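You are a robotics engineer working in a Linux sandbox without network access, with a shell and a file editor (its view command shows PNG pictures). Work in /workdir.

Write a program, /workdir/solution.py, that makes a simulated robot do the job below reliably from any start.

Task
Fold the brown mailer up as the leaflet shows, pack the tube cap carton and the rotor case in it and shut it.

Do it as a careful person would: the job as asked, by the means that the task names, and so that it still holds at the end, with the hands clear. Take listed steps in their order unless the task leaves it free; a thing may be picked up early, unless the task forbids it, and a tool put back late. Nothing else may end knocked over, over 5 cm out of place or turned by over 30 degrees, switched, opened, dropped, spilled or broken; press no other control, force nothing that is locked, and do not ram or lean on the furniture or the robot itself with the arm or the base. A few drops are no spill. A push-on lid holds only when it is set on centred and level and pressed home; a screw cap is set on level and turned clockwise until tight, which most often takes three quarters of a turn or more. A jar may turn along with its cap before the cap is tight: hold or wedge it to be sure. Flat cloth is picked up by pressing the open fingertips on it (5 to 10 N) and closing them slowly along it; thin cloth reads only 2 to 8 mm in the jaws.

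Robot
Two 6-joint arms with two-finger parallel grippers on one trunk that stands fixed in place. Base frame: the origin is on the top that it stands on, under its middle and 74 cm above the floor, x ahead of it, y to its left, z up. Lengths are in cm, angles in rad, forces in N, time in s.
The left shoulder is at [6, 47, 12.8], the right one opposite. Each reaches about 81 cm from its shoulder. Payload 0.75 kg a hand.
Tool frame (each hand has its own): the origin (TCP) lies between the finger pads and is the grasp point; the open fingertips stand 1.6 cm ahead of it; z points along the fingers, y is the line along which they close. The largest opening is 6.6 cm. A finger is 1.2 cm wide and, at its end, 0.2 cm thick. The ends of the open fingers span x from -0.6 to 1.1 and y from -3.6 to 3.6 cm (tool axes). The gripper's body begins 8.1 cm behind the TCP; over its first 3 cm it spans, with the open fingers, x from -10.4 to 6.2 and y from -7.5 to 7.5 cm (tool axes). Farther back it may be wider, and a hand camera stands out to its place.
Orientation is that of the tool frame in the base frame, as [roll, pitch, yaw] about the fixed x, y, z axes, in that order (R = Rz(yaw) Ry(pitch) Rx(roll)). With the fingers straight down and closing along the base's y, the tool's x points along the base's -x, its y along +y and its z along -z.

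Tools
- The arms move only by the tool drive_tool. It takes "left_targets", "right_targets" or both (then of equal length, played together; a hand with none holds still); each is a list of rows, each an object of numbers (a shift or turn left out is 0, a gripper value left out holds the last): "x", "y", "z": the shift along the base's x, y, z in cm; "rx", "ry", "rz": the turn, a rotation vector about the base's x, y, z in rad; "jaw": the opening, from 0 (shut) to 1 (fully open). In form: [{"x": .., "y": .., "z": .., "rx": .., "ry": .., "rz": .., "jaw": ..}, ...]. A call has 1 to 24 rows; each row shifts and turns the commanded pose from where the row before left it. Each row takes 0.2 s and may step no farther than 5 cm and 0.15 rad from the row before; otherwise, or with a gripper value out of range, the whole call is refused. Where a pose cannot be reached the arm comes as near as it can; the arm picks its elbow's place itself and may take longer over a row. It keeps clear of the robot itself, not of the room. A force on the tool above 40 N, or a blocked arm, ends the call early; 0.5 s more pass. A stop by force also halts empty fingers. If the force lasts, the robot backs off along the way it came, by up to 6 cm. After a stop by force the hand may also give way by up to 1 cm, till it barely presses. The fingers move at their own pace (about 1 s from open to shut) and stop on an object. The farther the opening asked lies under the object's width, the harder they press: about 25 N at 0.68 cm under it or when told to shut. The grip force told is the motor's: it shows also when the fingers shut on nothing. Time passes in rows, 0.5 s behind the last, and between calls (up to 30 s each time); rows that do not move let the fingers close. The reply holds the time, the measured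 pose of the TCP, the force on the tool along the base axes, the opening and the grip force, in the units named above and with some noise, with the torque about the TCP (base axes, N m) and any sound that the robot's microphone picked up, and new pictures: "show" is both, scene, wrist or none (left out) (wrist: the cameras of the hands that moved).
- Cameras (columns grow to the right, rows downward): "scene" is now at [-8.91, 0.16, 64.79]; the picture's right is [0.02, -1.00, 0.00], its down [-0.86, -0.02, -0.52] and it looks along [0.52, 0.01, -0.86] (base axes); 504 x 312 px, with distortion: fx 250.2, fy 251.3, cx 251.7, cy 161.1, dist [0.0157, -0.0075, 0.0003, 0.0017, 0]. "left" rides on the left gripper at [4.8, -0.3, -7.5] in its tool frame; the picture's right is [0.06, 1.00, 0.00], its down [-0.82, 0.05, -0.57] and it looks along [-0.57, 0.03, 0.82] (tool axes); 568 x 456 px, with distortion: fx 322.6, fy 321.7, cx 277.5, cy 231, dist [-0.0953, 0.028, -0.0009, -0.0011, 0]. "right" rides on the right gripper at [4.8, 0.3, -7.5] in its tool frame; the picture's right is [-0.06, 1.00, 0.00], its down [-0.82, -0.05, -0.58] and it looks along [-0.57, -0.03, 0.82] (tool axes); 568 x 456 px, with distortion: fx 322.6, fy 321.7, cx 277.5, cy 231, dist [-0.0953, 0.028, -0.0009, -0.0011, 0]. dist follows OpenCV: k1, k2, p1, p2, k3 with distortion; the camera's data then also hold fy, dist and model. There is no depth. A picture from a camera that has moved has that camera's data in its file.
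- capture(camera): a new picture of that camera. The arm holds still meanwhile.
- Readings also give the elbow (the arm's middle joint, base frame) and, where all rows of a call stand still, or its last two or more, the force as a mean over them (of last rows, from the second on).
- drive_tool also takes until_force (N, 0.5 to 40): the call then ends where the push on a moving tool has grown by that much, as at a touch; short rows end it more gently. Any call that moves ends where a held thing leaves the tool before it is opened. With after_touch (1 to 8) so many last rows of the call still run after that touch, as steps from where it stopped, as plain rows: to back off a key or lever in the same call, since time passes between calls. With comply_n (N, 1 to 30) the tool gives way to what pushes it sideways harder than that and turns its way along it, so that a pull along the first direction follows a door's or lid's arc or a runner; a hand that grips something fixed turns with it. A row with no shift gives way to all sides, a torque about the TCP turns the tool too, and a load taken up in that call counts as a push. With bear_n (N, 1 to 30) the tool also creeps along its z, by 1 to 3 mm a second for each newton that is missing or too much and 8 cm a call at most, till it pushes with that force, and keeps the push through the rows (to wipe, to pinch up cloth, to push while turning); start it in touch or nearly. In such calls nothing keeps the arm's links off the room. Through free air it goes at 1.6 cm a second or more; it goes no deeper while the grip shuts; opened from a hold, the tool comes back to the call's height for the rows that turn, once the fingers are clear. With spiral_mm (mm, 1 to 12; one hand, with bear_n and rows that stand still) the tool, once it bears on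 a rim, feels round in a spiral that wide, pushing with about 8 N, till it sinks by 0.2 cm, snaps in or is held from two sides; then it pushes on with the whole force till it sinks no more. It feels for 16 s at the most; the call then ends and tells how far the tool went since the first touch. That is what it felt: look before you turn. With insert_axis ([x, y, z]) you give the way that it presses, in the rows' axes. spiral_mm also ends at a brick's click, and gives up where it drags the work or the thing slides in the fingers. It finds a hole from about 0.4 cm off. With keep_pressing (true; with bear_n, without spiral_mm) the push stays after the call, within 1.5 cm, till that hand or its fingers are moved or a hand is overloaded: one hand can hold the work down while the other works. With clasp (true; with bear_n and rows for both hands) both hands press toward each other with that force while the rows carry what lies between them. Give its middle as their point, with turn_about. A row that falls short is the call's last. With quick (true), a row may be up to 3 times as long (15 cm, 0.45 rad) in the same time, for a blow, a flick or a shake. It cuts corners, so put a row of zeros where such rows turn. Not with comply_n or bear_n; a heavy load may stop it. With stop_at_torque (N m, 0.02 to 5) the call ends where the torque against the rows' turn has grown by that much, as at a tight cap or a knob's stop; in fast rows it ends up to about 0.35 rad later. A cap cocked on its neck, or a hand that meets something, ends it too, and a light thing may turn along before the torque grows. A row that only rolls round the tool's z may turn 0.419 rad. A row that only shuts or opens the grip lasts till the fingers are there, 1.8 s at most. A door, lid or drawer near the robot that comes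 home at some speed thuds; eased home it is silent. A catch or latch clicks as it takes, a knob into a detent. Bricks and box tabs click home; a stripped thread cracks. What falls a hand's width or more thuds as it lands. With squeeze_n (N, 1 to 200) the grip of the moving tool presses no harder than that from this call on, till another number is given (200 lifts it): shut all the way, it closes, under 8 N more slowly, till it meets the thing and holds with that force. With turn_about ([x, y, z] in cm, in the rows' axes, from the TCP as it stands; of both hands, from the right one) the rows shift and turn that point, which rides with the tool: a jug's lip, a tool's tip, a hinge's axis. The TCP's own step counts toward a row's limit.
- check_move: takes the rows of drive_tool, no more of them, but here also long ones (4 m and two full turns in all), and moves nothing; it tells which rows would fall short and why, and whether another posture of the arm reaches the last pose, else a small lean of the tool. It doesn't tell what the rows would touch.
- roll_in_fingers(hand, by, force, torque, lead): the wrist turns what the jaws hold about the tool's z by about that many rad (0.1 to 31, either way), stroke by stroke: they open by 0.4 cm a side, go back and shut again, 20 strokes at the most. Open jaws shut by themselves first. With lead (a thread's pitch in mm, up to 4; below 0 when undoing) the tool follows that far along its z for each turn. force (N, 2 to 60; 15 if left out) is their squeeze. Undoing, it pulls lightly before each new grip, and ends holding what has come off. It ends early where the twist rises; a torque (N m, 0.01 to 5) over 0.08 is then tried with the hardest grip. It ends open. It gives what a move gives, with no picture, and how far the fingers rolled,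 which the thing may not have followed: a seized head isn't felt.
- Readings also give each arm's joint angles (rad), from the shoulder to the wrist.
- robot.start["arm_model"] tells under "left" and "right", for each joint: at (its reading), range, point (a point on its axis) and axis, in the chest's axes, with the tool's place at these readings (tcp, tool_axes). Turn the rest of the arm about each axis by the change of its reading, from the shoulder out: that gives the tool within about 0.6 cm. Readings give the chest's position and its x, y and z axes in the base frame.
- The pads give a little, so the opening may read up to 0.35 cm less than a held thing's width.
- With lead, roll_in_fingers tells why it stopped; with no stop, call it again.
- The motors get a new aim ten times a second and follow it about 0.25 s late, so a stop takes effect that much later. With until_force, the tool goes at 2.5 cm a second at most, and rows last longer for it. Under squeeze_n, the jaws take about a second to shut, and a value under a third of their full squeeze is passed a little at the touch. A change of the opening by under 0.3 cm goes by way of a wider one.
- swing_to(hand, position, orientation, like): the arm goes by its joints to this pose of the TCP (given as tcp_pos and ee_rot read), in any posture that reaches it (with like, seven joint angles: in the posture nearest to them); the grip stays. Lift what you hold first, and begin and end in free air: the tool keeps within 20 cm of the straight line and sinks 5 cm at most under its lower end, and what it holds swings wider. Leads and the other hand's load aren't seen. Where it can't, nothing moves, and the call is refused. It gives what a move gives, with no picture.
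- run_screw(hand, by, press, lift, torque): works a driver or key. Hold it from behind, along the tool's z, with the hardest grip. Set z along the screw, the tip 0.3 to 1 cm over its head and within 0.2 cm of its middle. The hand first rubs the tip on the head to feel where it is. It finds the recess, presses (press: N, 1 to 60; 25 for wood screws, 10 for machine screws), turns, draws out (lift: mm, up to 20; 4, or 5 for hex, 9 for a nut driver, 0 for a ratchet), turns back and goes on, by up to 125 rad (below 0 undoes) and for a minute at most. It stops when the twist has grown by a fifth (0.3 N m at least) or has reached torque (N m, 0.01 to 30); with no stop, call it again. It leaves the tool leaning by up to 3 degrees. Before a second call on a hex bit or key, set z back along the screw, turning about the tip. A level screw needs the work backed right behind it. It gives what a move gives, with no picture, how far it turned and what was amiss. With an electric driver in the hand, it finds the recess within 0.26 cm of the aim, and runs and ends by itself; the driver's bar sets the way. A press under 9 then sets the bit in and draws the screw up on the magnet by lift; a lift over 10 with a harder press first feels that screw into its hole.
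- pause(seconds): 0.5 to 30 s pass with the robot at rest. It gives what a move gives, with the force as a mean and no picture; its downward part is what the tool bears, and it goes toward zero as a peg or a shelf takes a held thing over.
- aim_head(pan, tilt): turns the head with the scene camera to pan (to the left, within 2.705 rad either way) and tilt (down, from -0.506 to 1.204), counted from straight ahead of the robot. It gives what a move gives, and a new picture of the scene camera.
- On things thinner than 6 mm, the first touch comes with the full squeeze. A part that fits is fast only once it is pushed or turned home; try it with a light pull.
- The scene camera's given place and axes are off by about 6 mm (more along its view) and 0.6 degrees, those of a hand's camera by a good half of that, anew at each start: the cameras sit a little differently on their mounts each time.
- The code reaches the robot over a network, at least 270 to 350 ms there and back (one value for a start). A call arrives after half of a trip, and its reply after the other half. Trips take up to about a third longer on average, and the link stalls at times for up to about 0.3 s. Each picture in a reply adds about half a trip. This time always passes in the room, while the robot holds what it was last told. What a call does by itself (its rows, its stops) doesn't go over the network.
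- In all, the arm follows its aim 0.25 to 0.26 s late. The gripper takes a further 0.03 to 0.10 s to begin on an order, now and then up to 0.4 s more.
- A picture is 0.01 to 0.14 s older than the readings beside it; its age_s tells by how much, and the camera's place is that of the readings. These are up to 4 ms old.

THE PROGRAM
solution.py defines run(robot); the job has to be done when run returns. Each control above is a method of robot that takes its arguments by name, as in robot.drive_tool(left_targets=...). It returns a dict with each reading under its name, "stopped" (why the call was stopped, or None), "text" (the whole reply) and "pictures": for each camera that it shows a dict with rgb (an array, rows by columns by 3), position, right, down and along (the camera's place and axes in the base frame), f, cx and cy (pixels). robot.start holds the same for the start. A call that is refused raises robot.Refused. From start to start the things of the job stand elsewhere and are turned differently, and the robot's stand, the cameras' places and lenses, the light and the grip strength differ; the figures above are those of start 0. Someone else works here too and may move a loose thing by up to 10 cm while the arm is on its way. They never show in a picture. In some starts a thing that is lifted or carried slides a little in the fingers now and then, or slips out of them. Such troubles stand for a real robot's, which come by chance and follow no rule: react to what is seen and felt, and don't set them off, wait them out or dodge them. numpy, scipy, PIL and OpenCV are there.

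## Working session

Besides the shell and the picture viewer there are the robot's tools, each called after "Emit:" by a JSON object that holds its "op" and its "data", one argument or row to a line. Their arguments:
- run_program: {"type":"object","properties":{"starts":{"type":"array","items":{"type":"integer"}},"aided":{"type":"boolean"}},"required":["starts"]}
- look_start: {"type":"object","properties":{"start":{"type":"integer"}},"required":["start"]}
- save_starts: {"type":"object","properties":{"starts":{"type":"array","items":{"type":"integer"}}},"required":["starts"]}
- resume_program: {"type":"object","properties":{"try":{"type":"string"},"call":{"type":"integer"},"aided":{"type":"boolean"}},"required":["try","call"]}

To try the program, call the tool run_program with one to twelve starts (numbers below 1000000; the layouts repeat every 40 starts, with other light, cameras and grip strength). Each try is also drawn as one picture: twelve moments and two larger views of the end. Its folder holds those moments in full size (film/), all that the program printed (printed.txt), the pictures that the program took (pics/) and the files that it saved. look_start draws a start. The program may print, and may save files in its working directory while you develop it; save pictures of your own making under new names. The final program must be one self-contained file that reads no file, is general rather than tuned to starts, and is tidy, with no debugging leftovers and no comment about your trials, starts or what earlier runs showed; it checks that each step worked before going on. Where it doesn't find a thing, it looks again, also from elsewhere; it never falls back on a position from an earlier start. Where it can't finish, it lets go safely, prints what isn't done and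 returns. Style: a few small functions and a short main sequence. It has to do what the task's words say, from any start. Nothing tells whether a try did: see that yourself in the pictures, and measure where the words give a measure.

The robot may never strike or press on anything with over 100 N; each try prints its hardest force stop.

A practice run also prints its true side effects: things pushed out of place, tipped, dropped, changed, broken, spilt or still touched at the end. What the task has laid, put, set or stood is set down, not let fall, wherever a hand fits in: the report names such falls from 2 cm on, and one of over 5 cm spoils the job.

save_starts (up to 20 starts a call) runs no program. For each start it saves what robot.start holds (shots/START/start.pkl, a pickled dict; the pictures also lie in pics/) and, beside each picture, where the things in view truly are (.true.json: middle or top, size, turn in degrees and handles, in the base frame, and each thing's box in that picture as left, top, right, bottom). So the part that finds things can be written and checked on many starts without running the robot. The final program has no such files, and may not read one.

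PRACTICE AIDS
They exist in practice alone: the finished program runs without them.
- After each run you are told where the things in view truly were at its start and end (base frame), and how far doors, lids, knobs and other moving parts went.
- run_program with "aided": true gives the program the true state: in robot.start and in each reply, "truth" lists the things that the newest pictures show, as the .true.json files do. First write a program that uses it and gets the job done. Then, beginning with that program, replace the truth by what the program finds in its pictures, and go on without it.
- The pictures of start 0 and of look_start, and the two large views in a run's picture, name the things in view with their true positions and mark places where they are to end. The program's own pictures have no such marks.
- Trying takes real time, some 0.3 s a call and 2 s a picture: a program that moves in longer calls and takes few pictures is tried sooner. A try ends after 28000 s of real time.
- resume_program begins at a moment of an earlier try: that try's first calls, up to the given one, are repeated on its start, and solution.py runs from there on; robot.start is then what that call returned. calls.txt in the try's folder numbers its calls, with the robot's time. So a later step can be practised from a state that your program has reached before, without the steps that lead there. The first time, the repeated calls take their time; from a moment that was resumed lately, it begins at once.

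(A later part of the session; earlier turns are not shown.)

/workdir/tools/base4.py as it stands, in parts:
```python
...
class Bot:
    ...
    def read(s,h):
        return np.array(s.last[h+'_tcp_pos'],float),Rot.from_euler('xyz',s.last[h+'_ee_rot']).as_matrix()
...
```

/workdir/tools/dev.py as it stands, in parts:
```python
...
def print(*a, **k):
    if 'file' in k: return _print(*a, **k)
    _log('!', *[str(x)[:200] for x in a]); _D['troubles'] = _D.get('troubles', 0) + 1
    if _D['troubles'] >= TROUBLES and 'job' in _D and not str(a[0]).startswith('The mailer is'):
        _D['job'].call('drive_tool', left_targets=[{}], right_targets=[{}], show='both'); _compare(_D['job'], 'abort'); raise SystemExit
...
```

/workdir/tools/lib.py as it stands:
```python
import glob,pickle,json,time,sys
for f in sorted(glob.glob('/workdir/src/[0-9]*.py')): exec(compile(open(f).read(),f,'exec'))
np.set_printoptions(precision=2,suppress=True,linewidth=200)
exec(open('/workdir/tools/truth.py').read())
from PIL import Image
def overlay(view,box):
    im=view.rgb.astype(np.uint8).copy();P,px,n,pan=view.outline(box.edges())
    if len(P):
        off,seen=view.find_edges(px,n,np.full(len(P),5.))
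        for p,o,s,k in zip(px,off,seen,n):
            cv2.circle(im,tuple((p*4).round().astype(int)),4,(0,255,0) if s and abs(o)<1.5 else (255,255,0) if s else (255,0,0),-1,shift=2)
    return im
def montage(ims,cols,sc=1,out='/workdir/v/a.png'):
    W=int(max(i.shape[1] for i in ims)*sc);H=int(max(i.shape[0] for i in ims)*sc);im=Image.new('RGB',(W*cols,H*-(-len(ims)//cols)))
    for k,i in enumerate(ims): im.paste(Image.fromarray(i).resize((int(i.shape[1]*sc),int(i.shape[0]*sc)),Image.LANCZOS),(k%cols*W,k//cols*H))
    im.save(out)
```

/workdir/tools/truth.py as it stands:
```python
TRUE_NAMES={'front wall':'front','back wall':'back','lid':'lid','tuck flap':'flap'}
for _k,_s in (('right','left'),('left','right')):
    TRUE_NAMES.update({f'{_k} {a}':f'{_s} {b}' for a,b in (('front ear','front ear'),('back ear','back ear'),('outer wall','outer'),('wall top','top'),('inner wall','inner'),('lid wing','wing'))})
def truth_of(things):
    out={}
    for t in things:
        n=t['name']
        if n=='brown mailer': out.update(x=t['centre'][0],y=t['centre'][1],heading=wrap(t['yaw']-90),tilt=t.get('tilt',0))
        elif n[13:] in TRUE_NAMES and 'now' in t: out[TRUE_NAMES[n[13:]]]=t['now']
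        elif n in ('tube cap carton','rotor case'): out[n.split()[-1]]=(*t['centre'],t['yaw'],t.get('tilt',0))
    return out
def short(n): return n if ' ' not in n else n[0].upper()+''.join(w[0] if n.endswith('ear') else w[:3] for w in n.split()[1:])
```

```bash
cd /workdir; cat tools/dev*.py 2>/dev/null | head -150; ls tools; cat tools/s.sh; cat tools/show.py
```

```text
# ================= development harness (not part of the final program)
import pickle, sys, base64, time
np.set_printoptions(precision=2, suppress=True, linewidth=200)
_LOG = open('log.txt', 'w'); _D = {'n': 0, 'calls': 0, 'last': {}, 'step': 0}
def _log(*a): print(*a, file=_LOG, flush=True)
_print = print
def print(*a, **k):
    if 'file' in k: return _print(*a, **k)
    _log('!', *[str(x)[:200] for x in a]); _D['troubles'] = _D.get('troubles', 0) + 1
    if _D['troubles'] >= TROUBLES and 'job' in _D and not str(a[0]).startswith('The mailer is'):
        _D['job'].call('drive_tool', left_targets=[{}], right_targets=[{}], show='both'); _compare(_D['job'], 'abort'); raise SystemExit
def _caller():
    f = sys._getframe(2); out = []
    while f:
        n = f.f_code.co_name
        if n not in ('call', 'play', 'move', 'attempt', 'run', '<module>', '_play', '_call', '<genexpr>', '<dictcomp>', '_attempt', '_run') and f.f_globals is globals(): out.append(n)
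        f = f.f_back
    return '<'.join(out[:2])
def _snap(job, tag):
    _D['n'] += 1; r = job.reply
    pickle.dump(dict(reply={k: v for k, v in r.items()}, box=dict(job.box.state), errors=job.sight.errors, table=job.sight.table, tag=tag), open(f"snap{_D['n']:03d}.pkl", 'wb'))
def _compare(job, tag, views=None):
    T = truth_of(job.reply.get('truth', [])); b = job.box
    s = f"   #{_D['n']} {tag} at {b['x']:.1f},{b['y']:.1f},{b['heading']:.0f}"
    if views: s += f" agree {job.sight.agreement(views):.2f} clear {sum(v.cover(b.edges()) for v in views)[1]:.0f}"
    if 'x' in T: s += f" err {b['x']-T['x']:.2f},{b['y']-T['y']:.2f},{wrap(b['heading']-T['heading']):.1f}" + (f" tilt {T['tilt']}" if T['tilt'] else '')
    for f in FOLDS:
        t = T.get(f, b[f] if not T else None)
        if t is not None and (abs(t - _D['last'].get(f, 0)) > 3 or abs(t - b[f]) > 4):
            s += f" {short(f)}={t:.0f}" + (f"({b[f]-t:+.0f})" if abs(b[f]-t) > 1.5 else ''); _D['last'][f] = t
    _log(s)
_call0 = Job.call
def _call(job, control, **kw):
    if _D.get('spy') and control == 'drive_tool' and kw.get('show') == 'none': kw['show'] = 'wrist'; spy = True
    else: spy = False
    _call0(job, control, **kw); _D['calls'] += 1; r = job.reply; _D['job'] = job
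    extra = ' | '.join(l for l in r['text'].split('\n') if not re.match(r'(t:|left_|right_|chest|head pan|left joints|right joints|stops so far)', l))
    s = f"{_D['calls']} {r['t']:.0f}s {_caller()}"
    for h in SIDE:
        if h + '_targets' in kw: s += f" {h[0]}{job.pose(h)[0].round(1)} lag{job.lag(h).round(1)} F{norm(r[h+'_contact_force']):.0f} w{job.width(h):.2f}" + (f" rot{np.degrees(rotvec(job.pose(h, True)[1] @ job.pose(h)[1].T)).round(1)}" if 'crease' in s else '')
    _log(re.sub(r'\[ +', '[', re.sub(r' +', ' ', s)), extra[:170])
    if r.get('pictures'): _snap(job, _caller())
    if spy: _compare(job, 'spy')
Job.call = _call
for _name in ('follow', 'glance'):
    def _wrap(f, name=_name):
        def g(sight, views, folds):
            a = sight.agreement(views)
            try: f(sight, views, folds)
            finally: _compare(_D['job'], f'{name} {a:.2f}', views)
        return g
    setattr(Sight, _name, _wrap(getattr(Sight, _name)))
_spot0 = spot_item
def spot_item(view, name, near=None):
    sc, p = _spot0(view, name, near); T = truth_of(_D['job'].reply.get('truth', []))
    _log(f"   item {name} {view.camera} {sc:.2f} {p.round(1)}", f"err {p[0]-T[name][0]:.2f},{p[1]-T[name][1]:.2f},{(p[3]-T[name][3]+90)%180-90:.0f} z{T[name][2]} tilt {T[name][4]}" if name in T else '')
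    return sc, p
def _state(job): return dict(box=job.box.state, errors=job.sight.errors, table=job.sight.table, packed=job.packed, arms={h: vars(a) for h, a in job.arms.items()}, D={k: v for k, v in _D.items() if k != 'job'})
_attempt0 = attempt
def attempt(job, step, subject, least):
    k = next(i for i, s in enumerate(STEPS) if s[:2] == (step, subject))
    if k < FIRST: return
    if k == 0: _log('   offsets', *(np.degrees(a.offsets) for a in job.arms.values()))
    pickle.dump((k, _D['calls'], _state(job)), open('state.pkl', 'ab'))
    if k >= LAST: raise SystemExit
    _log(f"== {k} {step.__name__} {subject} from call {_D['calls']} t={job.reply['t']:.0f} clock {time.strftime('%H:%M:%S')}")
    _D['spy'] = k in SPY
    _attempt0(job, step, subject, least)
_calibrate0 = calibrate
def calibrate(job):
    _D['job'] = job
    if not STATE: return _calibrate0(job)
    S = pickle.loads(base64.b64decode(STATE)); job.box.state.update(S['box']); job.packed = S['packed']; _D.update(S['D'], troubles=0)
    job.sight.errors, job.sight.table, job.sight.covariance = S['errors'], S['table'], np.zeros((len(S['errors']) + len(S['box']),) * 2)
    for h, a in job.arms.items(): vars(a).update(S['arms'][h])
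_run0 = run
def run(robot):
    try: _run0(robot)
    except SystemExit: pass
    _log('== end', time.strftime('%H:%M:%S'))
base0.py
base1.py
base2.py
base3.py
base4.py
build.py
cal1.py
calib.py
dev.py
dry.py
ed.py
flat.py
geo.py
handview.py
ident.py
ident2.py
ident3.py
kin.py
l.sh
last.sh
lib.py
mont.py
outline.py
plan.py
s.sh
show.py
st.py
tab.py
truth.py
vis0.py
x_crease.py
#!/bin/bash
# s.sh RUNPREFIX [pattern]: summary of steps, checks and troubles
for d in /workdir/runs/$1*; do echo "#### $(basename $d)"; grep -E "${2:-^==|^!|follow|abort}" $d/log.txt | sed -E 's/ from call ([0-9]+) t=([0-9]+) clock .*/ c\1 \2s/; s/ agree / /; s/ clear [0-9]+//; s/^ +//' | cut -c1-${3:-150}; done
"""show.py RUN n[cams] ... : overlay of the belief at snapshot time; e.g. 17l 18lrs"""
exec(open('/workdir/tools/lib.py').read())
d=glob.glob(f'/workdir/runs/{sys.argv[1]}')[0];ims=[];sc=1;cols=3
for a in sys.argv[2:]:
    if a[0]=='x': sc=float(a[1:]);continue
    if a[0]=='c': cols=int(a[1:]);continue
    n,c=re.match(r'(\d+)(\w*)',a).groups();s=pickle.load(open(f'{d}/snap{int(n):03d}.pkl','rb'));b=Mailer();b.state=s['box']
    for cam in sorted(s['reply']['pictures']):
        if not c or cam[0] in c:
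            v=View(cam,s['reply'],s['errors'],s['table']);im=v.rgb.astype(np.uint8) if 'n' in c else overlay(v,b);im=np.ascontiguousarray(im);cv2.putText(im,f'{n}{cam[0]}',(3,14),0,.5,(255,0,0),1);ims.append(im)
montage(ims,min(cols,len(ims)),sc)
```

```bash
cd /workdir; for s in 19 3 37; do echo "######## $s"; awk '/^== 8 /{p=1} /^== 10 /{p=0} p' runs/066_start$s/log.txt | cut -c1-230; done
```

```text
######## 19
== 8 raise_side left from call 154 t=514 clock 03:07:04
155 518s approach<hold r[-0. -11.5 7.3] lag[0. 0.3 0.1] F3 w6.60 
   #49 glance 0.95 at 26.1,0.6,1 agree 0.96 clear 17 err 0.24,0.48,0.2 Rfe=79(+4) Rwin=30(-31)
156 521s hold<hold_side r[-0. -11.5 0.3] lag[-0.1 0.1 0.2] F19 w6.57 
157 525s approach<scoop l[2. 21.6 4.1] lag[0. 0.1 -0. ] F3 w2.25 
   #50 glance 0.99 at 26.1,0.7,2 agree 0.99 clear 5 err 0.25,0.51,0.6 Rfe=79(+4) Rwin=30(-31)
158 527s scoop<raise_side l[2. 19. 1.] lag[0. -0. 0.] F6 w2.25 
159 530s scoop<raise_side l[2. 17.6 3.3] lag[0. 0.3 -0.1] F1 w0.39 stopped in row 6 (left hand): the held thing left the tool; the commanded pose is now the measured one
160 532s scoop<raise_side l[2. 17.6 3.3] lag[-0. -0.1 -0.2] F2 w0.24 r[-0.1 -11.6 0.3] lag[-0. 0.2 0.2] F26 w6.60 
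161 533s grip<scoop l[2. 17.6 3.3] lag[-0. -0.2 -0.2] F4 w0.30 
162 539s carry<raise_side l[2. 14.7 8.4] lag[0.1 -0. -0.1] F7 w0.21 
163 541s release<raise_side l[2.1 16.5 11.9] lag[-0.1 0. -0.2] F4 w4.65 
164 544s raise_side l[1. 11.8 5.3] lag[0. 0.1 -0.1] F5 w4.65 
165 548s raise_side l[1. 12.6 4.6] lag[-0.1 0.1 -0.2] F2 w0.39 
166 549s grip<raise_side l[1. 12.6 4.6] lag[-0.1 0.1 -0.3] F3 w0.24 
167 555s carry<raise_side l[1. 13.2 3.7] lag[-0.1 0.3 -0.1] F4 w0.24 
168 557s carry<raise_side l[1. 12.5 4.6] lag[-0.1 0.2 -0. ] F5 w0.24 
169 560s release<raise_side l[0.9 11.7 13.4] lag[-0.1 0. -0.2] F3 w4.62 
170 562s release<raise_side r[-0.1 -14. 9.8] lag[-0.1 -0.1 -0.2] F3 w6.60 
171 565s swing<route 
172 566s swing<route 
173 568s look_from<survey l[3.4 20.2 19. ] lag[-0.1 0.1 -0.2] F4 w6.60 r[2.3 -21.8 19. ] lag[-0. -0. -0.1] F3 w6.60 
   #51 follow 0.94 at 26.2,0.8,2 agree 0.94 clear 98 err 0.28,0.31,0.6 Lout=39 Ltop=47(-2) Linn=15(+3) Rwin=30(-30)
== 9 roll_side left from call 173 t=568 clock 03:08:01
174 572s approach<roll_side r[-0.3 -8.6 10.8] lag[-0.2 0.1 0.1] F5 w6.60 
   #52 glance 0.96 at 26.1,0.9,2 agree 0.97 clear 17 err 0.19,0.44,0.6 Rwin=30(-30)
175 574s roll_side r[-0.3 -8.6 5.8] lag[0.3 -0.1 0.2] F11 w6.54 
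176 578s approach<roll_side l[0. 17.2 11. ] lag[0.1 -0. 0. ] F4 w6.60 
   #53 glance 0.99 at 26.1,0.9,2 agree 0.99 clear 3 err 0.21,0.42,0.7 back=68(-5) Rwin=30(-30)
177 583s roll_side l[0. 6.3 5.2] lag[0.1 0.1 -0. ] F7 w5.46 
178 586s draw_walls_up<roll_side r[-0.1 -8.6 4.6] lag[-0.5 -0.2 0.7] F27 w2.01 
179 592s roll_side l[-0. 7.6 1.6] lag[0.4 -0.1 0.5] F10 w1.89 
180 593s roll_side l[-0. 7.6 1.6] lag[0.4 -0.1 0.5] F11 w1.89 
181 595s latch<roll_side l[-0. 8. 1.5] lag[0.4 0.1 0.4] F6 w0.87 
182 597s latch<roll_side l[-0. 8. 1.5] lag[0.4 0.2 0.3] F22 w0.99 
183 599s latch<roll_side l[0. 8. 1.5] lag[0.4 0.5 0.2] F24 w1.65 
184 602s latch<roll_side l[-0. 8. 8.5] lag[0.1 -0. -0.1] F4 w2.97 
185 605s latch<roll_side l[0. 7.9 6.2] lag[0.2 0.2 -0.6] F10 w0.00 
186 608s release<latch l[0.2 8.1 13.6] lag[-0.1 0.1 -0. ] F3 w0.00 
187 611s release<roll_side r[-0.2 -10.7 16.5] lag[-0.1 -0.1 0. ] F3 w2.04 
188 615s look_from<survey l[3.5 20. 19. ] lag[-0. -0.1 -0.1] F5 w6.60 r[2.2 -22. 19. ] lag[-0.2 -0. -0. ] F5 w6.57 
   #54 follow 0.89 at 25.2,2.3,10 agree 0.96 clear 62 err 0.27,0.29,0.9 Lfe=72(+8) Lout=43 Ltop=42(-9) Linn=71(+10) Rfe=76(+5) Rbe=63(+17) Rwin=22(-25)
! roll_side (left) did not take.
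189 619s approach<roll_side r[0.5 -8.7 10.3] lag[0.1 -0.1 0.1] F7 w4.26 
   #55 glance 0.95 at 25.0,2.4,10 agree 0.98 clear 8 err 0.11,0.44,1.1 Ltop=42(-8) Linn=71(+10) Rfe=76(+5) Rbe=63(+17) Rwin=22(-25)
190 621s roll_side r[-0.1 -8.7 5.7] lag[-0.3 -0. 0. ] F9 w5.76 
191 625s approach<roll_side l[-0. 14.1 8.9] lag[0.1 0.1 -0.1] F3 w6.60 
   #56 glance 0.98 at 24.9,2.3,10 agree 0.99 clear 4 err -0.08,0.27,-0.2 Lfe=72(+8) Ltop=42(-9) Linn=71(+10) Rbe=63(+17) Rwin=22(-25)
192 630s roll_side l[-0. 6.3 5.2] lag[0.3 -0.2 0.1] F3 w5.37 
193 633s draw_walls_up<roll_side r[-0.1 -8.7 4.6] lag[-0.5 -0.7 -1.3] F4 w2.10 
194 639s roll_side l[-0. 7.6 1.6] lag[0.3 -3. 4.2] F34 w4.71 
195 640s roll_side l[-0. 7.6 1.6] lag[0.3 -2.9 4.2] F37 w4.68 
196 641s latch<roll_side l[0. 8. 1.5] lag[0.3 -3.2 4.4] F5 w5.31 stopped in row 2 (left hand): the force on the tool passed its limit at 43 N (the readings are from after the stop) (hand on the other arm); the commanded pose is no
! roll_side (left): stopped in row 2 (left hand): the force on the tool passed its limit at 43 N (the readings are from after the stop) (hand on the other arm); the commanded pose is now the measured on
197 642s print l[0.3 4.8 5.9] lag[0. -0.1 0.1] F2 w4.83 r[-0.6 -9.4 3.1] lag[0. 0. 0.] F1 w2.10 
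   #57 abort at 24.9,2.3,10 err -1.48,4.47,-3.2 front=72(+20) back=66(+24) Lfe=118(-38) Lbe=111(-33) Lout=61(+29) Ltop=36(+54) Linn=80(+10) Rbe=63(+17)
== end 03:09:15
######## 3
== 8 raise_side left from call 151 t=516 clock 03:06:49
152 519s approach<hold r[-0. -11.5 7.3] lag[-0. 0. 0.1] F3 w6.61 
   #50 glance 0.98 at 25.6,-0.0,-2 agree 0.99 clear 5 err -0.82,-0.14,-0.0 lid=-23
153 522s hold<hold_side r[-0. -11.5 0.3] lag[-0. -0.2 0.2] F20 w6.59 
154 526s approach<scoop l[2. 21.3 4.1] lag[-0.1 -0. 0. ] F2 w2.45 
   #51 glance 1.00 at 25.7,-0.1,-2 agree 0.99 clear 2 err -0.66,-0.26,-0.7
155 528s scoop<raise_side l[2. 18.7 1.1] lag[0. -0. 0.] F6 w2.45 
156 530s scoop<raise_side l[2. 17.4 3.1] lag[0.1 0.3 0. ] F4 w0.31 
157 537s grip<scoop l[2. 17.4 3.1] lag[0.1 0.1 0.1] F2 w0.32 
158 542s carry<raise_side l[2. 14.6 8.2] lag[0.2 0. 0.1] F5 w0.20 
159 543s carry<raise_side l[2. 14.6 8.2] lag[0.2 0.1 0.1] F4 w0.20 
160 546s release<raise_side l[2.2 16.3 12. ] lag[0. -0.2 -0. ] F3 w4.63 
161 550s raise_side l[1. 11.8 5.3] lag[0.1 -0.1 -0. ] F5 w4.63 
162 553s raise_side l[1. 12.6 4.6] lag[0. 0. -0.1] F2 w0.41 
163 554s grip<raise_side l[1. 12.6 4.6] lag[0. 0. -0.2] F2 w0.23 
164 560s carry<raise_side l[1. 13.2 3.7] lag[-0.1 -0. 0. ] F5 w0.25 
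165 562s carry<raise_side l[1. 12.5 4.6] lag[-0.1 -0.1 0.1] F6 w0.23 
166 564s release<raise_side l[0.9 11.4 13.6] lag[0.1 0.2 0. ] F3 w4.64 
167 567s release<raise_side r[-0.3 -14.2 9.8] lag[0.1 -0.1 0.2] F4 w6.61 
168 571s look_from<survey l[2.6 21.1 19. ] lag[-0. -0.1 0.1] F6 w6.61 r[3.9 -20.8 19. ] lag[0.1 -0.1 0.2] F3 w6.61 
   #52 follow 0.94 at 25.6,-0.3,-2 agree 0.94 clear 101 err -0.77,-0.28,-0.1 Lout=39 Ltop=38 Linn=16(+2)
== 9 roll_side left from call 168 t=571 clock 03:07:47
169 575s approach<roll_side r[0.1 -8.6 10.8] lag[-0.2 -0.1 0. ] F5 w6.19 
   #53 glance 0.98 at 25.5,-0.1,-2 agree 0.99 clear 9 err -0.87,-0.12,-0.2
170 578s roll_side r[0.1 -8.6 5.8] lag[-0.2 -0.3 0. ] F11 w6.14 
171 581s approach<roll_side l[0. 17.8 11.1] lag[0. 0. 0.] F4 w6.61 
   #54 glance 0.99 at 25.6,-0.2,-2 agree 0.99 clear 2 err -0.79,-0.22,-0.1
172 586s roll_side l[-0. 6.3 5.2] lag[0.1 0. 0.1] F6 w5.42 
173 589s draw_walls_up<roll_side r[-0.1 -8.6 4.6] lag[-0.1 -0.4 0. ] F18 w1.98 
174 594s roll_side l[-0. 7.6 1.6] lag[0.4 -0. 0.3] F6 w1.58 
175 595s roll_side l[-0. 7.6 1.6] lag[0.4 -0. 0.3] F5 w1.58 
176 597s latch<roll_side l[-0. 8. 1.5] lag[0.4 -0.1 0.4] F10 w0.86 
177 599s latch<roll_side l[-0. 8. 1.5] lag[0.2 0.1 0.3] F16 w0.95 
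178 601s latch<roll_side l[-0. 8. 1.5] lag[0.4 0.3 0.2] F18 w1.60 
179 604s latch<roll_side l[-0. 8. 8.5] lag[-0.2 -0. 0.1] F3 w3.06 
180 607s latch<roll_side l[-0. 7.9 6.2] lag[0. 0.3 -0.1] F17 w0.00 
181 609s release<latch l[0.1 8.2 14.1] lag[-0. -0.1 0.2] F3 w0.00 
182 612s release<roll_side r[-0.1 -10.7 16.2] lag[0. -0. 0.1] F2 w2.07 
183 616s look_from<survey l[2.6 21.3 19. ] lag[-0.1 -0.1 0.1] F6 w6.55 r[4.2 -20.6 19. ] lag[0. 0.1 0. ] F5 w6.61 
   #55 follow 0.94 at 25.8,0.0,-3 agree 0.94 clear 80 err -0.55,-0.58,-1.0 Lwin=10(+3) Lout=51(-3) Ltop=38(-15) Linn=65(+19) Rfe=67(+11) Rbe=66(+15)
! roll_side (left) did not take.
184 620s approach<roll_side r[0.7 -8.7 10.1] lag[-0.1 -0.2 -0. ] F5 w3.71 
   #56 glance 0.97 at 25.6,0.4,-2 agree 0.99 clear 6 err -0.84,-0.22,-0.2 lid=-29(+4) Ltop=38(-15) Linn=65(+19) Rfe=67(+11) Rbe=66(+15)
185 622s roll_side r[0.1 -8.7 5.6] lag[-0.2 -0.3 0.1] F13 w5.35 
186 626s approach<roll_side l[-0. 13.9 9.5] lag[-0.1 -0.1 0.1] F3 w6.55 
   #57 glance 0.98 at 25.6,0.2,-2 agree 0.99 clear 2 err -0.78,-0.41,-0.1 Ltop=38(-15) Linn=65(+18) Rfe=68(+11) Rbe=67(+15)
187 631s roll_side l[0. 6.3 5.2] lag[0.2 0.1 -0.1] F7 w5.33 
188 634s draw_walls_up<roll_side r[-0.1 -8.7 4.6] lag[-0. -0.6 0.1] F20 w2.12 
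189 640s roll_side l[-0. 7.6 1.6] lag[0.1 -0.1 0.2] F7 w1.60 
190 641s roll_side l[-0. 7.6 1.6] lag[0.1 -0.1 0.2] F7 w1.62 
191 643s latch<roll_side l[-0. 8. 1.5] lag[0.1 -0.1 0.3] F9 w0.83 
192 645s latch<roll_side l[-0. 8. 1.5] lag[0. 0.1 0.2] F20 w0.97 
193 647s latch<roll_side l[0. 8. 1.5] lag[0.2 0.4 0. ] F21 w1.64 
194 650s latch<roll_side l[-0. 8. 8.5] lag[-0.2 -0.1 -0. ] F3 w3.01 
195 654s latch<roll_side l[0. 7.9 6.2] lag[-0.1 -0.2 0.4] F20 w0.00 
196 656s release<latch l[-0.1 7.7 14.6] lag[-0.1 -0. 0. ] F4 w0.00 
197 659s release<roll_side r[-0. -11. 16.2] lag[-0. -0.1 0.1] F3 w2.12 
198 663s look_from<survey l[2.6 20.9 19. ] lag[-0.2 -0.1 0. ] F5 w6.61 r[4.2 -21.1 19. ] lag[0.1 -0.1 0.1] F5 w6.55 
   #58 follow 0.95 at 25.8,0.4,-2 agree 0.94 clear 75 err -0.53,-0.46,-1.0 Ltop=37(-8) Linn=68(+18) Rfe=61(+17) Rbe=61(+20)
! roll_side (left) did not take.
199 666s print l[2.5 20.7 19. ] lag[-0.2 -0. -0. ] F5 w6.61 r[4. -21.3 19. ] lag[0.1 -0.1 0.1] F4 w6.55 
   #59 abort at 25.8,0.4,-2 err -0.53,-0.46,-1.0 Ltop=37(-8) Linn=68(+18) Rfe=61(+17) Rbe=61(+20)
== end 03:09:22
######## 37
== 8 raise_side left from call 136 t=440 clock 03:06:00
137 444s approach<hold r[0. -11.5 7.3] lag[0.1 -0. 0. ] F3 w6.59 
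   #43 glance 0.98 at 26.8,-0.3,-5 agree 0.99 clear 6 err 0.23,0.01,0.5
138 446s hold<hold_side r[-0. -11.5 0.3] lag[0. -0.2 0.1] F15 w6.59 
139 450s approach<scoop l[2. 21.3 4.1] lag[0. -0.2 -0. ] F4 w2.43 
   #44 glance 0.99 at 26.9,-0.1,-4 agree 0.99 clear 6 err 0.26,0.23,0.5
140 452s scoop<raise_side l[2. 18.6 1.1] lag[0.1 -0.1 -0.1] F4 w2.43 
141 455s scoop<raise_side l[2. 17.3 3. ] lag[0.2 0.2 0.1] F2 w0.38 stopped in row 6 (left hand): the held thing left the tool; the commanded pose is now the measured one
142 456s scoop<raise_side l[2. 17.3 3. ] lag[0.1 0.1 -0.2] F3 w0.32 r[-0. -11.7 0.3] lag[0. -0.1 0.1] F21 w6.59 
143 458s grip<scoop l[2. 17.3 3. ] lag[0.1 -0. -0.1] F5 w0.19 
144 463s carry<raise_side l[2. 14.5 8.2] lag[0.1 0. -0.1] F5 w0.19 
145 464s carry<raise_side l[2. 14.5 8.2] lag[0.1 0. -0.1] F6 w0.19 
146 467s release<raise_side l[2.1 16.2 11.7] lag[0. 0. 0.1] F3 w4.54 
147 470s raise_side l[1. 11.8 5.3] lag[0.1 0.1 -0.1] F4 w4.54 
148 473s raise_side l[1. 12.6 4.6] lag[-0.1 0.2 -0.3] F2 w1.66 
149 475s grip<raise_side l[1. 12.6 4.6] lag[-0.2 0.2 -0.3] F2 w0.22 
150 480s carry<raise_side l[1. 13.2 3.7] lag[-0.1 0. -0.3] F7 w0.22 
151 482s carry<raise_side l[1. 12.5 4.6] lag[-0.1 0.1 -0.2] F7 w0.22 
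152 485s release<raise_side l[0.9 11.6 13.2] lag[0. 0. -0.2] F4 w4.58 
153 488s release<raise_side r[-0. -14.3 9.7] lag[0.2 -0.2 -0.1] F4 w6.59 
154 490s swing<route 
155 492s swing<route 
156 493s look_from<survey l[0.5 21.2 19. ] lag[-0.1 -0. -0. ] F5 w6.56 r[3.8 -20.7 19. ] lag[0.1 0. -0. ] F4 w6.59 
   #45 follow 0.95 at 27.0,-0.4,-5 agree 0.95 clear 91 err 0.39,-0.09,0.1 Lout=39 Ltop=47(-3) Linn=16(+5)
== 9 roll_side left from call 156 t=493 clock 03:06:53
157 497s approach<roll_side r[-0.1 -8.8 10.8] lag[0.1 -0. 0. ] F4 w6.21 
   #46 glance 0.98 at 26.9,-0.3,-5 agree 0.99 clear 7 err 0.33,-0.03,0.1 Linn=16(+5)
158 499s roll_side r[-0.1 -8.8 5.8] lag[0.2 -0.2 -0. ] F12 w6.14 
159 503s approach<roll_side l[0. 17.2 10.9] lag[-0. -0. -0.1] F3 w6.56 
   #47 glance 0.99 at 27.0,-0.3,-5 agree 0.99 clear 5 err 0.35,-0.03,0.0 Linn=16(+5)
160 507s roll_side l[0. 6.3 5.2] lag[0.2 0.2 0.1] F6 w5.31 
161 510s draw_walls_up<roll_side r[-0.1 -8.8 4.6] lag[-0. -0.4 -0.1] F19 w1.95 
162 516s roll_side l[-0. 7.6 1.6] lag[0.4 -0.2 0.6] F9 w2.11 
163 517s roll_side l[-0. 7.6 1.6] lag[0.4 -0.2 0.6] F9 w2.11 
164 519s latch<roll_side l[-0. 8. 1.5] lag[0.4 -0.4 0.7] F10 w1.82 
165 521s latch<roll_side l[-0. 8. 1.5] lag[0.3 -0.2 0.6] F18 w1.66 
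166 523s latch<roll_side l[-0. 8. 1.5] lag[0.4 0.1 0.4] F18 w1.50 heard: click
167 526s latch<roll_side l[-0. 8. 8.5] lag[0.1 -0.1 0.2] F2 w3.04 
168 528s release<latch l[0.1 7.9 16.7] lag[0. 0.1 0.1] F4 w3.04 
169 530s release<roll_side r[-0. -10.8 16.3] lag[0. -0.1 -0.2] F3 w2.11 
170 535s look_from<survey l[0.2 21.4 19. ] lag[-0. -0. 0.1] F4 w6.59 r[3.8 -20.4 19. ] lag[0.1 -0. -0.1] F4 w6.56 
   #48 follow 0.97 at 27.0,-0.5,-5 agree 0.97 clear 37 err 0.31,0.03,-0.2 Lfe=90(-8) Lbe=89(-9) Lout=90 Ltop=81(+3) Linn=98(-8)
```

```bash
cd /workdir; awk '/^== 5 /{p=1} /^== 8 /{p=0} p' runs/066_start19/log.txt | cut -c1-200; cat tools/dry.py
```

```text
== 5 fold_back_wall left from call 85 t=287 clock 03:02:31
86 289s look_from<find_items l[-2. 21.2 19. ] lag[-0. -0.1 0.1] F5 w6.60 r[-2.5 -20.8 19. ] lag[-0.1 -0.1 0.2] F2 w6.57 
   item carton left 0.29 [ 14.3 -50.5   0.   79.9] err -3.88,-84.58,-19 z0.9 tilt 0
   item case left 0.75 [  7.4 -34.    0.  150.6] err 0.40,-1.00,-1 z0.9 tilt 0
   item carton right 0.71 [18.1 35.   0.  99.2] err -0.12,0.86,0 z0.9 tilt 0
   item case right 0.00 [ 26.  -54.    0.  -24.5] err 18.96,-21.04,4 z0.9 tilt 0
   item carton scene 0.85 [ 18.4  34.5   0.  100.2] err 0.20,0.38,1 z0.9 tilt 0
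   item case scene 0.89 [  7.8 -33.1   0.  150. ] err 0.80,-0.08,-2 z0.9 tilt 0
87 294s approach<hold r[-1.9 -0. 7.3] lag[-0. -0. 0.1] F12 w6.57 
   #35 glance 0.97 at 31.1,-0.2,1 agree 0.97 clear 14 err 0.05,0.38,0.8
88 297s hold<fold_back_wall r[-1.9 0. 0.3] lag[0.2 -0. -0.2] F19 w6.51 
89 302s swing<route 
90 303s approach<scoop l[-16.8 13.8 3.8] lag[-0.2 -0.1 -0. ] F3 w2.04 
   #36 glance 0.98 at 31.0,-0.4,1 agree 0.99 clear 2 err 0.02,0.20,0.7
91 306s scoop<fold_back_wall l[-16.5 11. 1. ] lag[0.1 -0. -0. ] F3 w2.04 
92 309s scoop<fold_back_wall l[-16.5 10.1 2.8] lag[0.2 0.4 -0.4] F5 w0.39 
93 310s grip<scoop l[-16.5 10.1 2.8] lag[0.2 0.2 -0.2] F4 w0.21 
94 315s carry<fold_back_wall l[-11.2 11.1 9.8] lag[0.1 0. -0.1] F8 w0.21 
95 318s slide<drag l[-11.2 11.1 9.8] lag[0.2 0. 0.1] F4 w0.21 r[-1.9 0.2 0.3] lag[-0.5 -0.1 -0.1] F11 w6.54 
96 319s slide<drag l[-11.2 11.1 9.8] lag[0.4 0.1 0.1] F7 w0.21 r[-1.9 0.2 0.3] lag[-0.2 0. -0.1] F11 w6.54 
97 322s carry<fold_back_wall l[-5.9 11.2 11.5] lag[0.3 0. -0. ] F22 w0.24 
98 325s release<fold_back_wall r[2.6 -4.8 9.7] lag[0.2 0.1 0.1] F10 w6.57 
99 329s fold_back_wall r[2.1 -20.9 19. ] lag[0. 0.2 0.2] F6 w6.57 
100 334s carry<fold_back_wall l[-3.4 11.2 10.2] lag[0.8 0.5 -0.3] F11 w0.78 
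101 337s carry<fold_back_wall l[-9.3 11.2 10.3] lag[-0.3 0.2 -0.6] F3 w0.21 
102 340s release<fold_back_wall l[-4.8 15.9 14.1] lag[-0.2 0.1 -0.1] F5 w3.00 
103 344s swing<route 
104 345s look_from<survey l[2.1 21.1 19. ] lag[-0.1 -0.1 0. ] F3 w6.60 r[2.1 -20.9 19. ] lag[-0.1 0.1 0.1] F1 w6.57 
   #37 follow 0.89 at 26.3,-1.4,-8 agree 0.97 clear 62 err 0.23,0.32,1.2 Lwin=9(-2)
== 6 fold_ears left from call 104 t=345 clock 03:04:09
105 349s approach<hold l[-0. 11.5 7.3] lag[-0. -0.1 -0. ] F4 w0.00 
   #38 glance 0.98 at 26.2,-1.4,-8 agree 0.99 clear 5 err 0.10,0.33,1.1 back=63(+2) lid=-13
106 351s hold<square_up l[-0. 11.5 0.3] lag[0. 0.1 0.1] F18 w0.00 
107 354s approach<hold r[-0. -11.5 7.3] lag[0.2 0.1 0.1] F5 w0.00 
   #39 glance 0.93 at 26.2,-1.3,-8 agree 0.93 clear 41 err 0.15,0.38,1.1
108 356s hold<square_up r[0. -11.5 0.3] lag[-0.1 -0.1 0.1] F18 w0.00 
109 358s slide<drag l[-0. 11.4 0.3] lag[-0. 0.7 0.1] F11 w0.00 r[-0. -11.5 0.3] lag[0.5 0.6 0.1] F13 w0.00 
110 360s slide<drag l[-0. 11.4 0.3] lag[-0.1 0.7 0.1] F7 w0.00 r[-0. -11.5 0.3] lag[0.5 0.5 0.2] F7 w0.00 
111 361s slide<drag l[-0. 11.4 0.3] lag[-0.3 0.1 0.1] F9 w0.00 r[0. -11.5 0.3] lag[0.3 -0.1 0.1] F16 w0.00 
112 364s release<square_up l[1.3 13.1 9.9] lag[-0. 0. -0.2] F4 w0.00 
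113 366s release<square_up r[1.9 -13.2 9.9] lag[-0. 0.3 0.1] F4 w0.00 
114 369s look_from<survey l[3.3 20.4 19. ] lag[-0. -0.1 -0. ] F6 w6.60 r[3.3 -21.6 19. ] lag[0.1 0.1 0.1] F6 w6.60 
   #40 follow 0.96 at 25.9,0.4,1 agree 0.97 clear 57 err 0.25,0.28,1.0
115 372s approach<hold r[0. -11.5 7.3] lag[0. 0.1 0.2] F3 w6.60 
   #41 glance 0.98 at 25.8,0.5,1 agree 0.99 clear 5 err 0.22,0.39,1.0
116 374s hold<hold_side r[0. -11.5 0.3] lag[0. -0. 0.2] F18 w6.60 
117 378s approach<pinch l[-9.4 14.4 8.2] lag[-0.1 0.1 0.1] F5 w3.21 
   #42 glance 0.98 at 25.7,0.4,1 agree 0.98 clear 7 err 0.01,0.24,1.1
118 380s pinch<fold_ears l[-6.5 10.8 2.9] lag[-0.1 -0. -0.1] F5 w3.21 
119 382s grip<pinch l[-6.5 10.8 2.9] lag[-0. -0.1 0. ] F5 w0.21 
120 388s carry<fold_ears l[-5.1 5.7 3.6] lag[-0.2 0.5 0. ] F16 w0.21 
121 393s carry<fold_ears l[-4.7 6. 3.8] lag[-0.2 0.4 -0.1] F4 w0.21 
122 399s carry<fold_ears l[-4.4 6.5 3.9] lag[-0.2 0.3 -0.1] F4 w0.21 
123 401s carry<fold_ears l[-4. 8.2 4.1] lag[-0.2 0.1 0. ] F5 w0.21 
124 404s release<fold_ears l[-3.9 13.4 14.1] lag[-0. 0. -0.1] F6 w2.52 
125 408s approach<pinch l[8.8 12.3 9.3] lag[-0.1 0.1 -0. ] F7 w3.21 
   #43 glance 0.98 at 26.1,0.7,1 agree 0.98 clear 7 err 0.41,0.49,0.7
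126 410s pinch<fold_ears l[6.2 10.8 3. ] lag[0.1 0.1 0.2] F3 w3.21 
127 412s grip<pinch l[6.2 10.8 3. ] lag[0. 0.1 0.2] F6 w0.21 
128 418s carry<fold_ears l[4.7 5.7 3.5] lag[-0.2 -0.1 0.3] F10 w0.21 
129 424s carry<fold_ears l[4.3 6. 3.7] lag[-0.2 -0.2 0.3] F9 w0.21 
130 429s carry<fold_ears l[3.9 6.5 3.8] lag[-0.3 -0.1 0.3] F8 w0.21 
131 432s carry<fold_ears l[3.5 8.2 3.9] lag[-0.2 -0.1 0.3] F5 w0.21 
132 435s release<fold_ears l[4. 13.2 14.2] lag[-0. -0.2 -0.1] F7 w2.52 
133 438s release<fold_ears r[-0.2 -14.2 9.8] lag[0.2 0.2 -0. ] F4 w6.60 
134 442s look_from<survey l[3.2 20.3 19. ] lag[-0. -0. 0.] F6 w6.60 r[2.6 -21.7 19. ] lag[0.1 0.2 0.2] F3 w6.60 
   #44 follow 0.96 at 26.0,0.5,1 agree 0.97 clear 62 err 0.30,0.30,0.7 Lfe=78(+2) Lbe=79 Lwin=14(-4)
== 7 fold_ears right from call 134 t=442 clock 03:05:49
135 445s approach<hold l[0. 11.5 7.3] lag[0.1 0.2 0.1] F4 w6.60 
   #45 glance 0.98 at 25.9,0.4,1 agree 0.98 clear 7 err 0.18,0.20,0.6 Lwin=14(-4)
136 448s hold<hold_side l[-0. 11.5 0.3] lag[-0.1 0.1 0.1] F20 w6.60 
137 451s approach<pinch r[-9.4 -14.4 8.2] lag[0.2 0.1 -0. ] F2 w3.21 
   #46 glance 0.98 at 25.9,0.6,1 agree 0.98 clear 6 err 0.17,0.50,0.6
138 453s pinch<fold_ears r[-6.7 -10.8 2.8] lag[0. -0.1 0.2] F6 w3.21 
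139 455s grip<pinch r[-6.7 -10.8 2.8] lag[0.1 0. 0.1] F10 w0.21 
140 460s carry<fold_ears r[-4.9 -5.9 3.7] lag[-0.2 -0.6 0. ] F23 w0.24 
141 466s carry<fold_ears r[-4.9 -5.8 3.7] lag[-0.2 -0.5 0.1] F2 w0.21 
142 472s carry<fold_ears r[-4.6 -6.3 3.9] lag[-0.2 -0.4 -0.1] F2 w0.21 
143 475s carry<fold_ears r[-4.1 -8.2 4.1] lag[-0.2 -0.1 -0.1] F2 w0.21 
144 478s release<fold_ears r[-3.9 -13.4 14. ] lag[0.1 0.2 0.2] F7 w2.52 
145 481s approach<pinch r[8.6 -12.3 9.4] lag[-0. 0. 0.1] F6 w3.21 
   #47 glance 0.97 at 26.4,0.4,1 agree 0.97 clear 15 err 0.55,0.26,0.8
146 483s pinch<fold_ears r[6. -10.8 3.1] lag[0.1 0.1 0.2] F3 w3.21 
147 485s grip<pinch r[6. -10.8 3.1] lag[-0.1 0.2 0.1] F7 w0.24 
148 491s carry<fold_ears r[4.6 -5.7 3.5] lag[-0.1 -0.1 0.2] F15 w0.21 
149 497s carry<fold_ears r[4.1 -6. 3.6] lag[0. -0. 0.2] F9 w0.21 
150 502s carry<fold_ears r[3.8 -6.5 3.8] lag[-0.1 0. 0.2] F8 w0.21 
151 505s carry<fold_ears r[3.4 -8.2 3.9] lag[-0.1 0.1 0.2] F5 w0.21 
152 508s release<fold_ears r[3.8 -13.1 14.1] lag[-0.1 0.1 0.2] F8 w2.52 
153 510s release<fold_ears l[-0.4 14.2 9.8] lag[-0.1 0. -0.1] F4 w6.60 
154 514s look_from<survey l[2.9 20.6 19. ] lag[-0.1 0. -0.1] F3 w6.60 r[2.3 -21.4 19. ] lag[-0.1 0.2 0.1] F5 w6.60 
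   #48 follow 0.93 at 26.2,0.5,1 agree 0.94 clear 101 err 0.29,0.35,0.2 Rfe=79(+4) Rbe=79 Rwin=30(-31)
"""kinematic dry run of src/*: dry.py [layout] [-v] [dx,dy,dheading offset from the station]"""
exec(open('/workdir/tools/lib.py').read())
from scipy.spatial import cKDTree
def hand_points(w):
    g=lambda x,y,z,n:np.stack(np.meshgrid(*[np.linspace(a,b,k) for (a,b),k in zip((x,y,z),n)]),-1).reshape(-1,3)
    f=np.array([(x*(.6+.29*d),s*(w/2+y*(.2+.36*d)),1.6-d) for d in np.arange(0,7.7,.5) for x in (-1,0,1) for y in (0,1) for s in (-1,1)])
    body=np.vstack([g((-3,3),(-7.5,7.5),(-11.1,-8.1),(5,11,3)),g((3,6.2),(-2.2,2.2),(-10.5,-7.5),(3,4,3)),g((-12,-3),(-2.5,2.5),(-15,-10),(7,4,4)),g((-3,3),(-3,3),(-22,-11),(3,3,6))])
    return f,body
def panel_dist(box,name,X):
    R,t=box.place(name);L=(box.from_base(X)-t)@R;a=PANELS[name][2];d=np.roll(a,-1,0)-a
    r=L[:,None,:2]-a;k=np.clip((r*d).sum(-1)/(d*d).sum(-1),0,1);e=norm(r-k[...,None]*d,axis=-1).min(1)
    ins=(((a[:,1]>L[:,1,None])!=(a[:,1]+d[:,1]>L[:,1,None]))&(r[...,0]<d[:,0]*r[...,1]/(d[:,1]+1e-12))).sum(1)%2==1
    return np.hypot(np.where(ins,0,e),L[:,2]-.15)-.15
args=[a for a in sys.argv[1:] if a[0]!='-' or ',' in a];FAST='-f' in sys.argv
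class Stub:
    class Refused(Exception): pass
    def __init__(s,start): s.start=start;s.t=0;s.calls=0;s.q={h:read_joints(start,h) for h in SIDE};s.w=dict.fromkeys(SIDE,6.6)
    def reply(s):
        r=dict(s.start);r.update(t=s.t,stopped=None,text='heard: click',pictures={});s.calls+=1
        for h,q in s.q.items():
            p,R=forward(h,q);r[h+'_tcp_pos']=p;r[h+'_ee_rot']=Rotation.from_matrix(R).as_euler('xyz');r[h+'_joint angles']=np.insert(q,2,0);r[h+'_grip_width']=max(s.w[h],HELD[h])
        return r
    def aim_head(s,**k): return s.reply()
    def swing_to(s,hand,position,orientation,like):
        q=np.delete(like,2);check({hand:[(x,0,s.w[hand]) for x in np.linspace(s.q[hand],q,20)]},'swing');s.q[hand]=q;s.t+=3;return s.reply()
    def drive_tool(s,**kw):
        for h in SIDE:
            if h+'_targets' in kw: n=len(kw[h+'_targets']);s.q[h]=JOB.arms[h].q;s.w[h]=JOB.arms[h].jaw
        s.t+=.2*n+.9;return s.reply()
HELD=dict.fromkeys(SIDE,.25);PREV={}
def pts(h,q,w):
    p,R=forward(h,q);return [x@R.T+p for x in hand_points(max(w,HELD[h]))]
def check(plans,tag=''):
    global PREV
    A0,A1=PREV or dict(JOB.box.state),dict(JOB.box.state);PREV=A1;g=Mailer();names=[];f=sys._getframe(1)
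    while f:
        if f.f_code.co_name not in ('play','move','play2','attempt','run','<module>','call','swing_to','route','<dictcomp>','<genexpr>','grip2','one'): names.append(f'{f.f_code.co_name}:{f.f_lineno}')
        f=f.f_back
    if len(plans)==1 and A0!=A1 and not FAST:
        o=OTHER[list(plans)[0]];plans={**plans,o:[(stub.q[o],0,stub.w[o])]*len(plans[OTHER[o]])}
    for h,P in plans.items():
        m={};o=OTHER[h]
        for i,(q,F,w) in enumerate(P):
            k=(i+1)/len(P);g.state={n:A0[n]+(A1[n]-A0[n])*k for n in A1};fi,body=pts(h,q,w);W=np.vstack([fi,body])
            c={'table':body[:,2].min(),'post':np.hypot(*W.T[:2]).min()-4.5,'base':norm(W[:,:2]-shoulder(h)[:2],axis=1).min()-6,'q5':abs(q[4])*4.5+9*(tag=='swing'),'lim':10*min((q-LIMITS[:,0]).min(),(LIMITS[:,1]-q).min())}
            if not FAST:
                qo,_,wo=plans[o][min(i,len(plans[o])-1)] if o in plans else (stub.q[o],0,stub.w[o])
                c['hand']=cKDTree(np.vstack(pts(o,qo,wo))).query(W)[0].min()-.5
                for n in PANELS:
                    if g.on(n,*PANELS[n][2].mean(0))[2]>.5:
                        c['B:'+short(n)]=panel_dist(g,n,body).min()
                        if tag or names[0][:4] in ('appr','look','carr') and 'carry:' not in names[0]: c['f:'+short(n)]=panel_dist(g,n,fi).min()
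            for n,x in c.items(): m[n]=min(m.get(n,99),x)
        bad={n:round(float(x),1) for n,x in m.items() if x<1}
        if bad or '-v' in sys.argv: print(f'{stub.t:.0f}',tag,'<'.join(names[:3]),h[0],str(bad).replace("'",''))
play1=Job.play
def play2(job,plans,*a,**k): check(plans);return play1(job,plans,*a,**k)
Job.play=play2
def grip2(job,hand,least=.1,most=.7,*a,**k):
    job.move(hand,Goal(jaw=0),wait=3);HELD[hand]=most-.45;job.reply=stub.reply()
Job.grip=grip2
row1=Arm.row
def row2(arm,q,F,jaw):
    if jaw>HELD[arm.hand]: HELD[arm.hand]=.25
    return row1(arm,q,F,jaw)
Arm.row=row2
Sight.views=lambda s,r:[None]
Sight.follow=Sight.glance=lambda *a:None
def cal(s,shots): list(shots);s.errors=np.zeros(30);JOB.box.set(x=T['x'],y=T['y'],heading=T['heading']);return True
Sight.calibrate=cal
def spot_item(v,name,near=None): return 1,(np.array([*T[name][:2],0,T[name][3]]) if near is None else near)
put1=put
def put(job,hand,name,place,*a,**k):
    print('   put',name,T[name][:2],'->',place[:2]) if name not in job.packed and place[2]==0 else None
    T[name]=(*place[:3],place[3]);return put1(job,hand,name,place,*a,**k)
init1=Job.__init__
def init2(job,r):
    global JOB;JOB=job;init1(job,r)
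Job.__init__=init2
attempt1=attempt
def attempt(job,step,subject,least):
    if '-q' not in sys.argv: print('==',step.__name__,subject,f'{stub.t:.0f}s',stub.calls)
    if len(args)>1:
        globals()['square_up']=globals()['make_room']=lambda j:None;job.box.set(**dict(zip(('x','y','heading'),np.array([UPRIGHT_X if job.box['back']>45 else LIFTING_X if job.box['front']>61 else FLAT_X,0,0])+eval(args[1]))))
    if '-s' in sys.argv and step is crease_front_wall: raise SystemExit
    attempt1(job,step,subject,least)
for L in (eval(f'[{args[0]}]') if args else [37]):
    start=pickle.load(open(f'/workdir/shots/{L}/start.pkl','rb'));T={}
    for c in ('left','right','scene'): T.update(truth_of(json.load(open(f'/workdir/shots/{L}/pics/000_{c}.true.json'))['things']))
    stub=Stub(start);PREV={};print('layout',L)
    try: run(stub)
    except SystemExit: pass
    if '-q' not in sys.argv: print(f'{stub.t:.0f}s',stub.calls,'calls')
```

```bash
cd /workdir; for s in 19 3 37 8 30 36; do echo "######## $s"; awk '/^== 5 /{p=1} /^== 6 /{p=0} p' runs/066_start$s/log.txt | grep -E "carry|follow|grip" | cut -c1-140;  awk '/^== 6 /{p=1} p' runs/066_start$s/log.txt | grep -m1 -E "glance" | cut -c1-140; done; tail -8 runs/066_start19/log.txt | cut -c1-100 >/dev/null; python3 - <<'E'
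import pickle,glob,re
exec(open('/workdir/tools/lib.py').read())
for s in (19,3,37,8,30,36):
    out=[]
    for f in sorted(glob.glob(f'/workdir/runs/066_start{s}/snap*.pkl')):
        S=pickle.load(open(f,'rb'));T=truth_of(S['reply'].get('truth',[]))
        if T.get('back',0)>30 and 'survey' in S['tag']: out.append(f"{f[-7:-4]}:{T['front']:.0f}/{T['back']:.0f}/{T['lid']:.0f}")
    print(s,*out)
E
```

```text
######## 19
93 310s grip<scoop l[-16.5 10.1 2.8] lag[0.2 0.2 -0.2] F4 w0.21 
94 315s carry<fold_back_wall l[-11.2 11.1 9.8] lag[0.1 0. -0.1] F8 w0.21 
97 322s carry<fold_back_wall l[-5.9 11.2 11.5] lag[0.3 0. -0. ] F22 w0.24 
100 334s carry<fold_back_wall l[-3.4 11.2 10.2] lag[0.8 0.5 -0.3] F11 w0.78 
101 337s carry<fold_back_wall l[-9.3 11.2 10.3] lag[-0.3 0.2 -0.6] F3 w0.21 
   #37 follow 0.89 at 26.3,-1.4,-8 agree 0.97 clear 62 err 0.23,0.32,1.2 Lwin=9(-2)
   #38 glance 0.98 at 26.2,-1.4,-8 agree 0.99 clear 5 err 0.10,0.33,1.1 back=63(+2) lid=-13
######## 3
100 336s grip<scoop l[-16.5 10. 2.8] lag[0.1 0.1 -0.2] F2 w0.22 
101 341s carry<fold_back_wall l[-11.1 11.1 9.8] lag[-0.1 -0.1 -0. ] F4 w0.22 
104 348s carry<fold_back_wall l[-5.8 11.1 11.5] lag[-0. 0. 0.] F18 w0.22 
107 360s carry<fold_back_wall l[-3.3 11.1 10.2] lag[0.2 0.2 -0.7] F5 w0.20 
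108 363s carry<fold_back_wall l[-9.3 11.1 10.3] lag[-0.2 0.1 -0.2] F6 w0.20 
   #41 follow 0.87 at 25.5,-0.3,-2 agree 0.95 clear 97 err -0.75,-0.26,-0.9 Lwin=10
   #42 glance 0.98 at 25.5,-0.1,-2 agree 0.99 clear 6 err -0.78,-0.14,-0.9 back=70 lid=-30
######## 37
85 264s grip<scoop l[-16.5 10. 2.8] lag[0.1 0.1 -0.1] F4 w0.19 
86 269s carry<fold_back_wall l[-11.2 11.1 9.8] lag[0.2 0.1 -0.1] F9 w0.19 
89 276s carry<fold_back_wall l[-5.9 11.1 11.5] lag[0.1 -0.1 -0.1] F22 w0.19 
92 288s carry<fold_back_wall l[-3.4 11.1 10.2] lag[0.6 0.3 -0.5] F8 w0.19 
93 291s carry<fold_back_wall l[-9.3 11.1 10.3] lag[-0.2 0. -0.3] F7 w0.19 
   #34 follow 0.92 at 26.4,-0.4,-4 agree 0.95 clear 89 err 0.39,-0.19,-0.0 Lwin=7(-2)
   #35 glance 0.98 at 26.3,-0.2,-4 agree 0.99 clear 5 err 0.29,-0.02,0.0 back=69 lid=-29
######## 8
94 310s grip<scoop l[-16.5 10. 2.8] lag[0.1 0.2 -0.2] F6 w0.20 
95 315s carry<fold_back_wall l[-11.2 11. 9.8] lag[0.1 -0.1 -0. ] F6 w0.20 
98 322s carry<fold_back_wall l[-5.9 11.1 11.5] lag[-0. -0. 0.1] F22 w0.20 
101 334s carry<fold_back_wall l[-3.3 11.1 10.2] lag[0.4 0.2 -0.5] F7 w0.20 
102 337s carry<fold_back_wall l[-9.3 11.1 10.3] lag[-0.2 -0.1 -0.2] F8 w0.20 
   #37 follow 0.90 at 25.9,-0.6,-5 agree 0.97 clear 56 err 0.29,-0.26,-0.6 Lwin=7(-2)
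   #38 glance 0.98 at 25.7,-0.4,-4 agree 0.99 clear 7 err 0.14,-0.13,-0.4 back=71 lid=-31
######## 30
124 392s grip<scoop l[-16.5 9.9 2.7] lag[0. -0. -0.] F3 w0.19 
125 397s carry<fold_back_wall l[-11.3 10.8 9.7] lag[-0.2 -0.2 0.1] F9 w0.19 
128 403s carry<fold_back_wall l[-6. 10.9 11.5] lag[0. -0.2 0.4] F23 w0.22 
131 416s carry<fold_back_wall l[-3.4 10.9 10.2] lag[0.4 0.2 -0.4] F7 w0.19 
132 418s carry<fold_back_wall l[-9.4 10.9 10.3] lag[-0.1 -0. 0.1] F9 w0.19 
   #46 follow 0.87 at 25.8,-1.1,-4 agree 0.93 clear 130 err -0.22,0.13,0.9 Lbe=-3 Lwin=7
   #47 glance 0.96 at 25.8,-1.1,-4 agree 0.96 clear 22 err -0.15,0.14,1.0 back=72 lid=-32
######## 36
104 348s grip<scoop l[-16.5 9.9 2.7] lag[0.1 0.2 -0.2] F5 w0.19 
105 353s carry<fold_back_wall l[-11.2 10.9 9.8] lag[0.1 -0. 0. ] F9 w0.21 
108 360s carry<fold_back_wall l[-5.9 10.9 11.5] lag[0.3 -0. 0. ] F21 w0.22 
111 372s carry<fold_back_wall l[-3.3 10.9 10.2] lag[0.3 0.1 -0.5] F6 w0.19 
112 375s carry<fold_back_wall l[-9.3 10.9 10.3] lag[-0.1 0. -0.2] F9 w0.19 
   #40 follow 0.91 at 25.9,-0.2,-3 agree 0.96 clear 76 err -0.22,-0.11,-0.4 Lwin=10(-2)
   #41 glance 0.98 at 25.8,-0.0,-3 agree 0.99 clear 6 err -0.30,0.05,-0.3 back=70 lid=-30
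19
3
37 082:89/91/51 085:91/91/52
8
30
36
```

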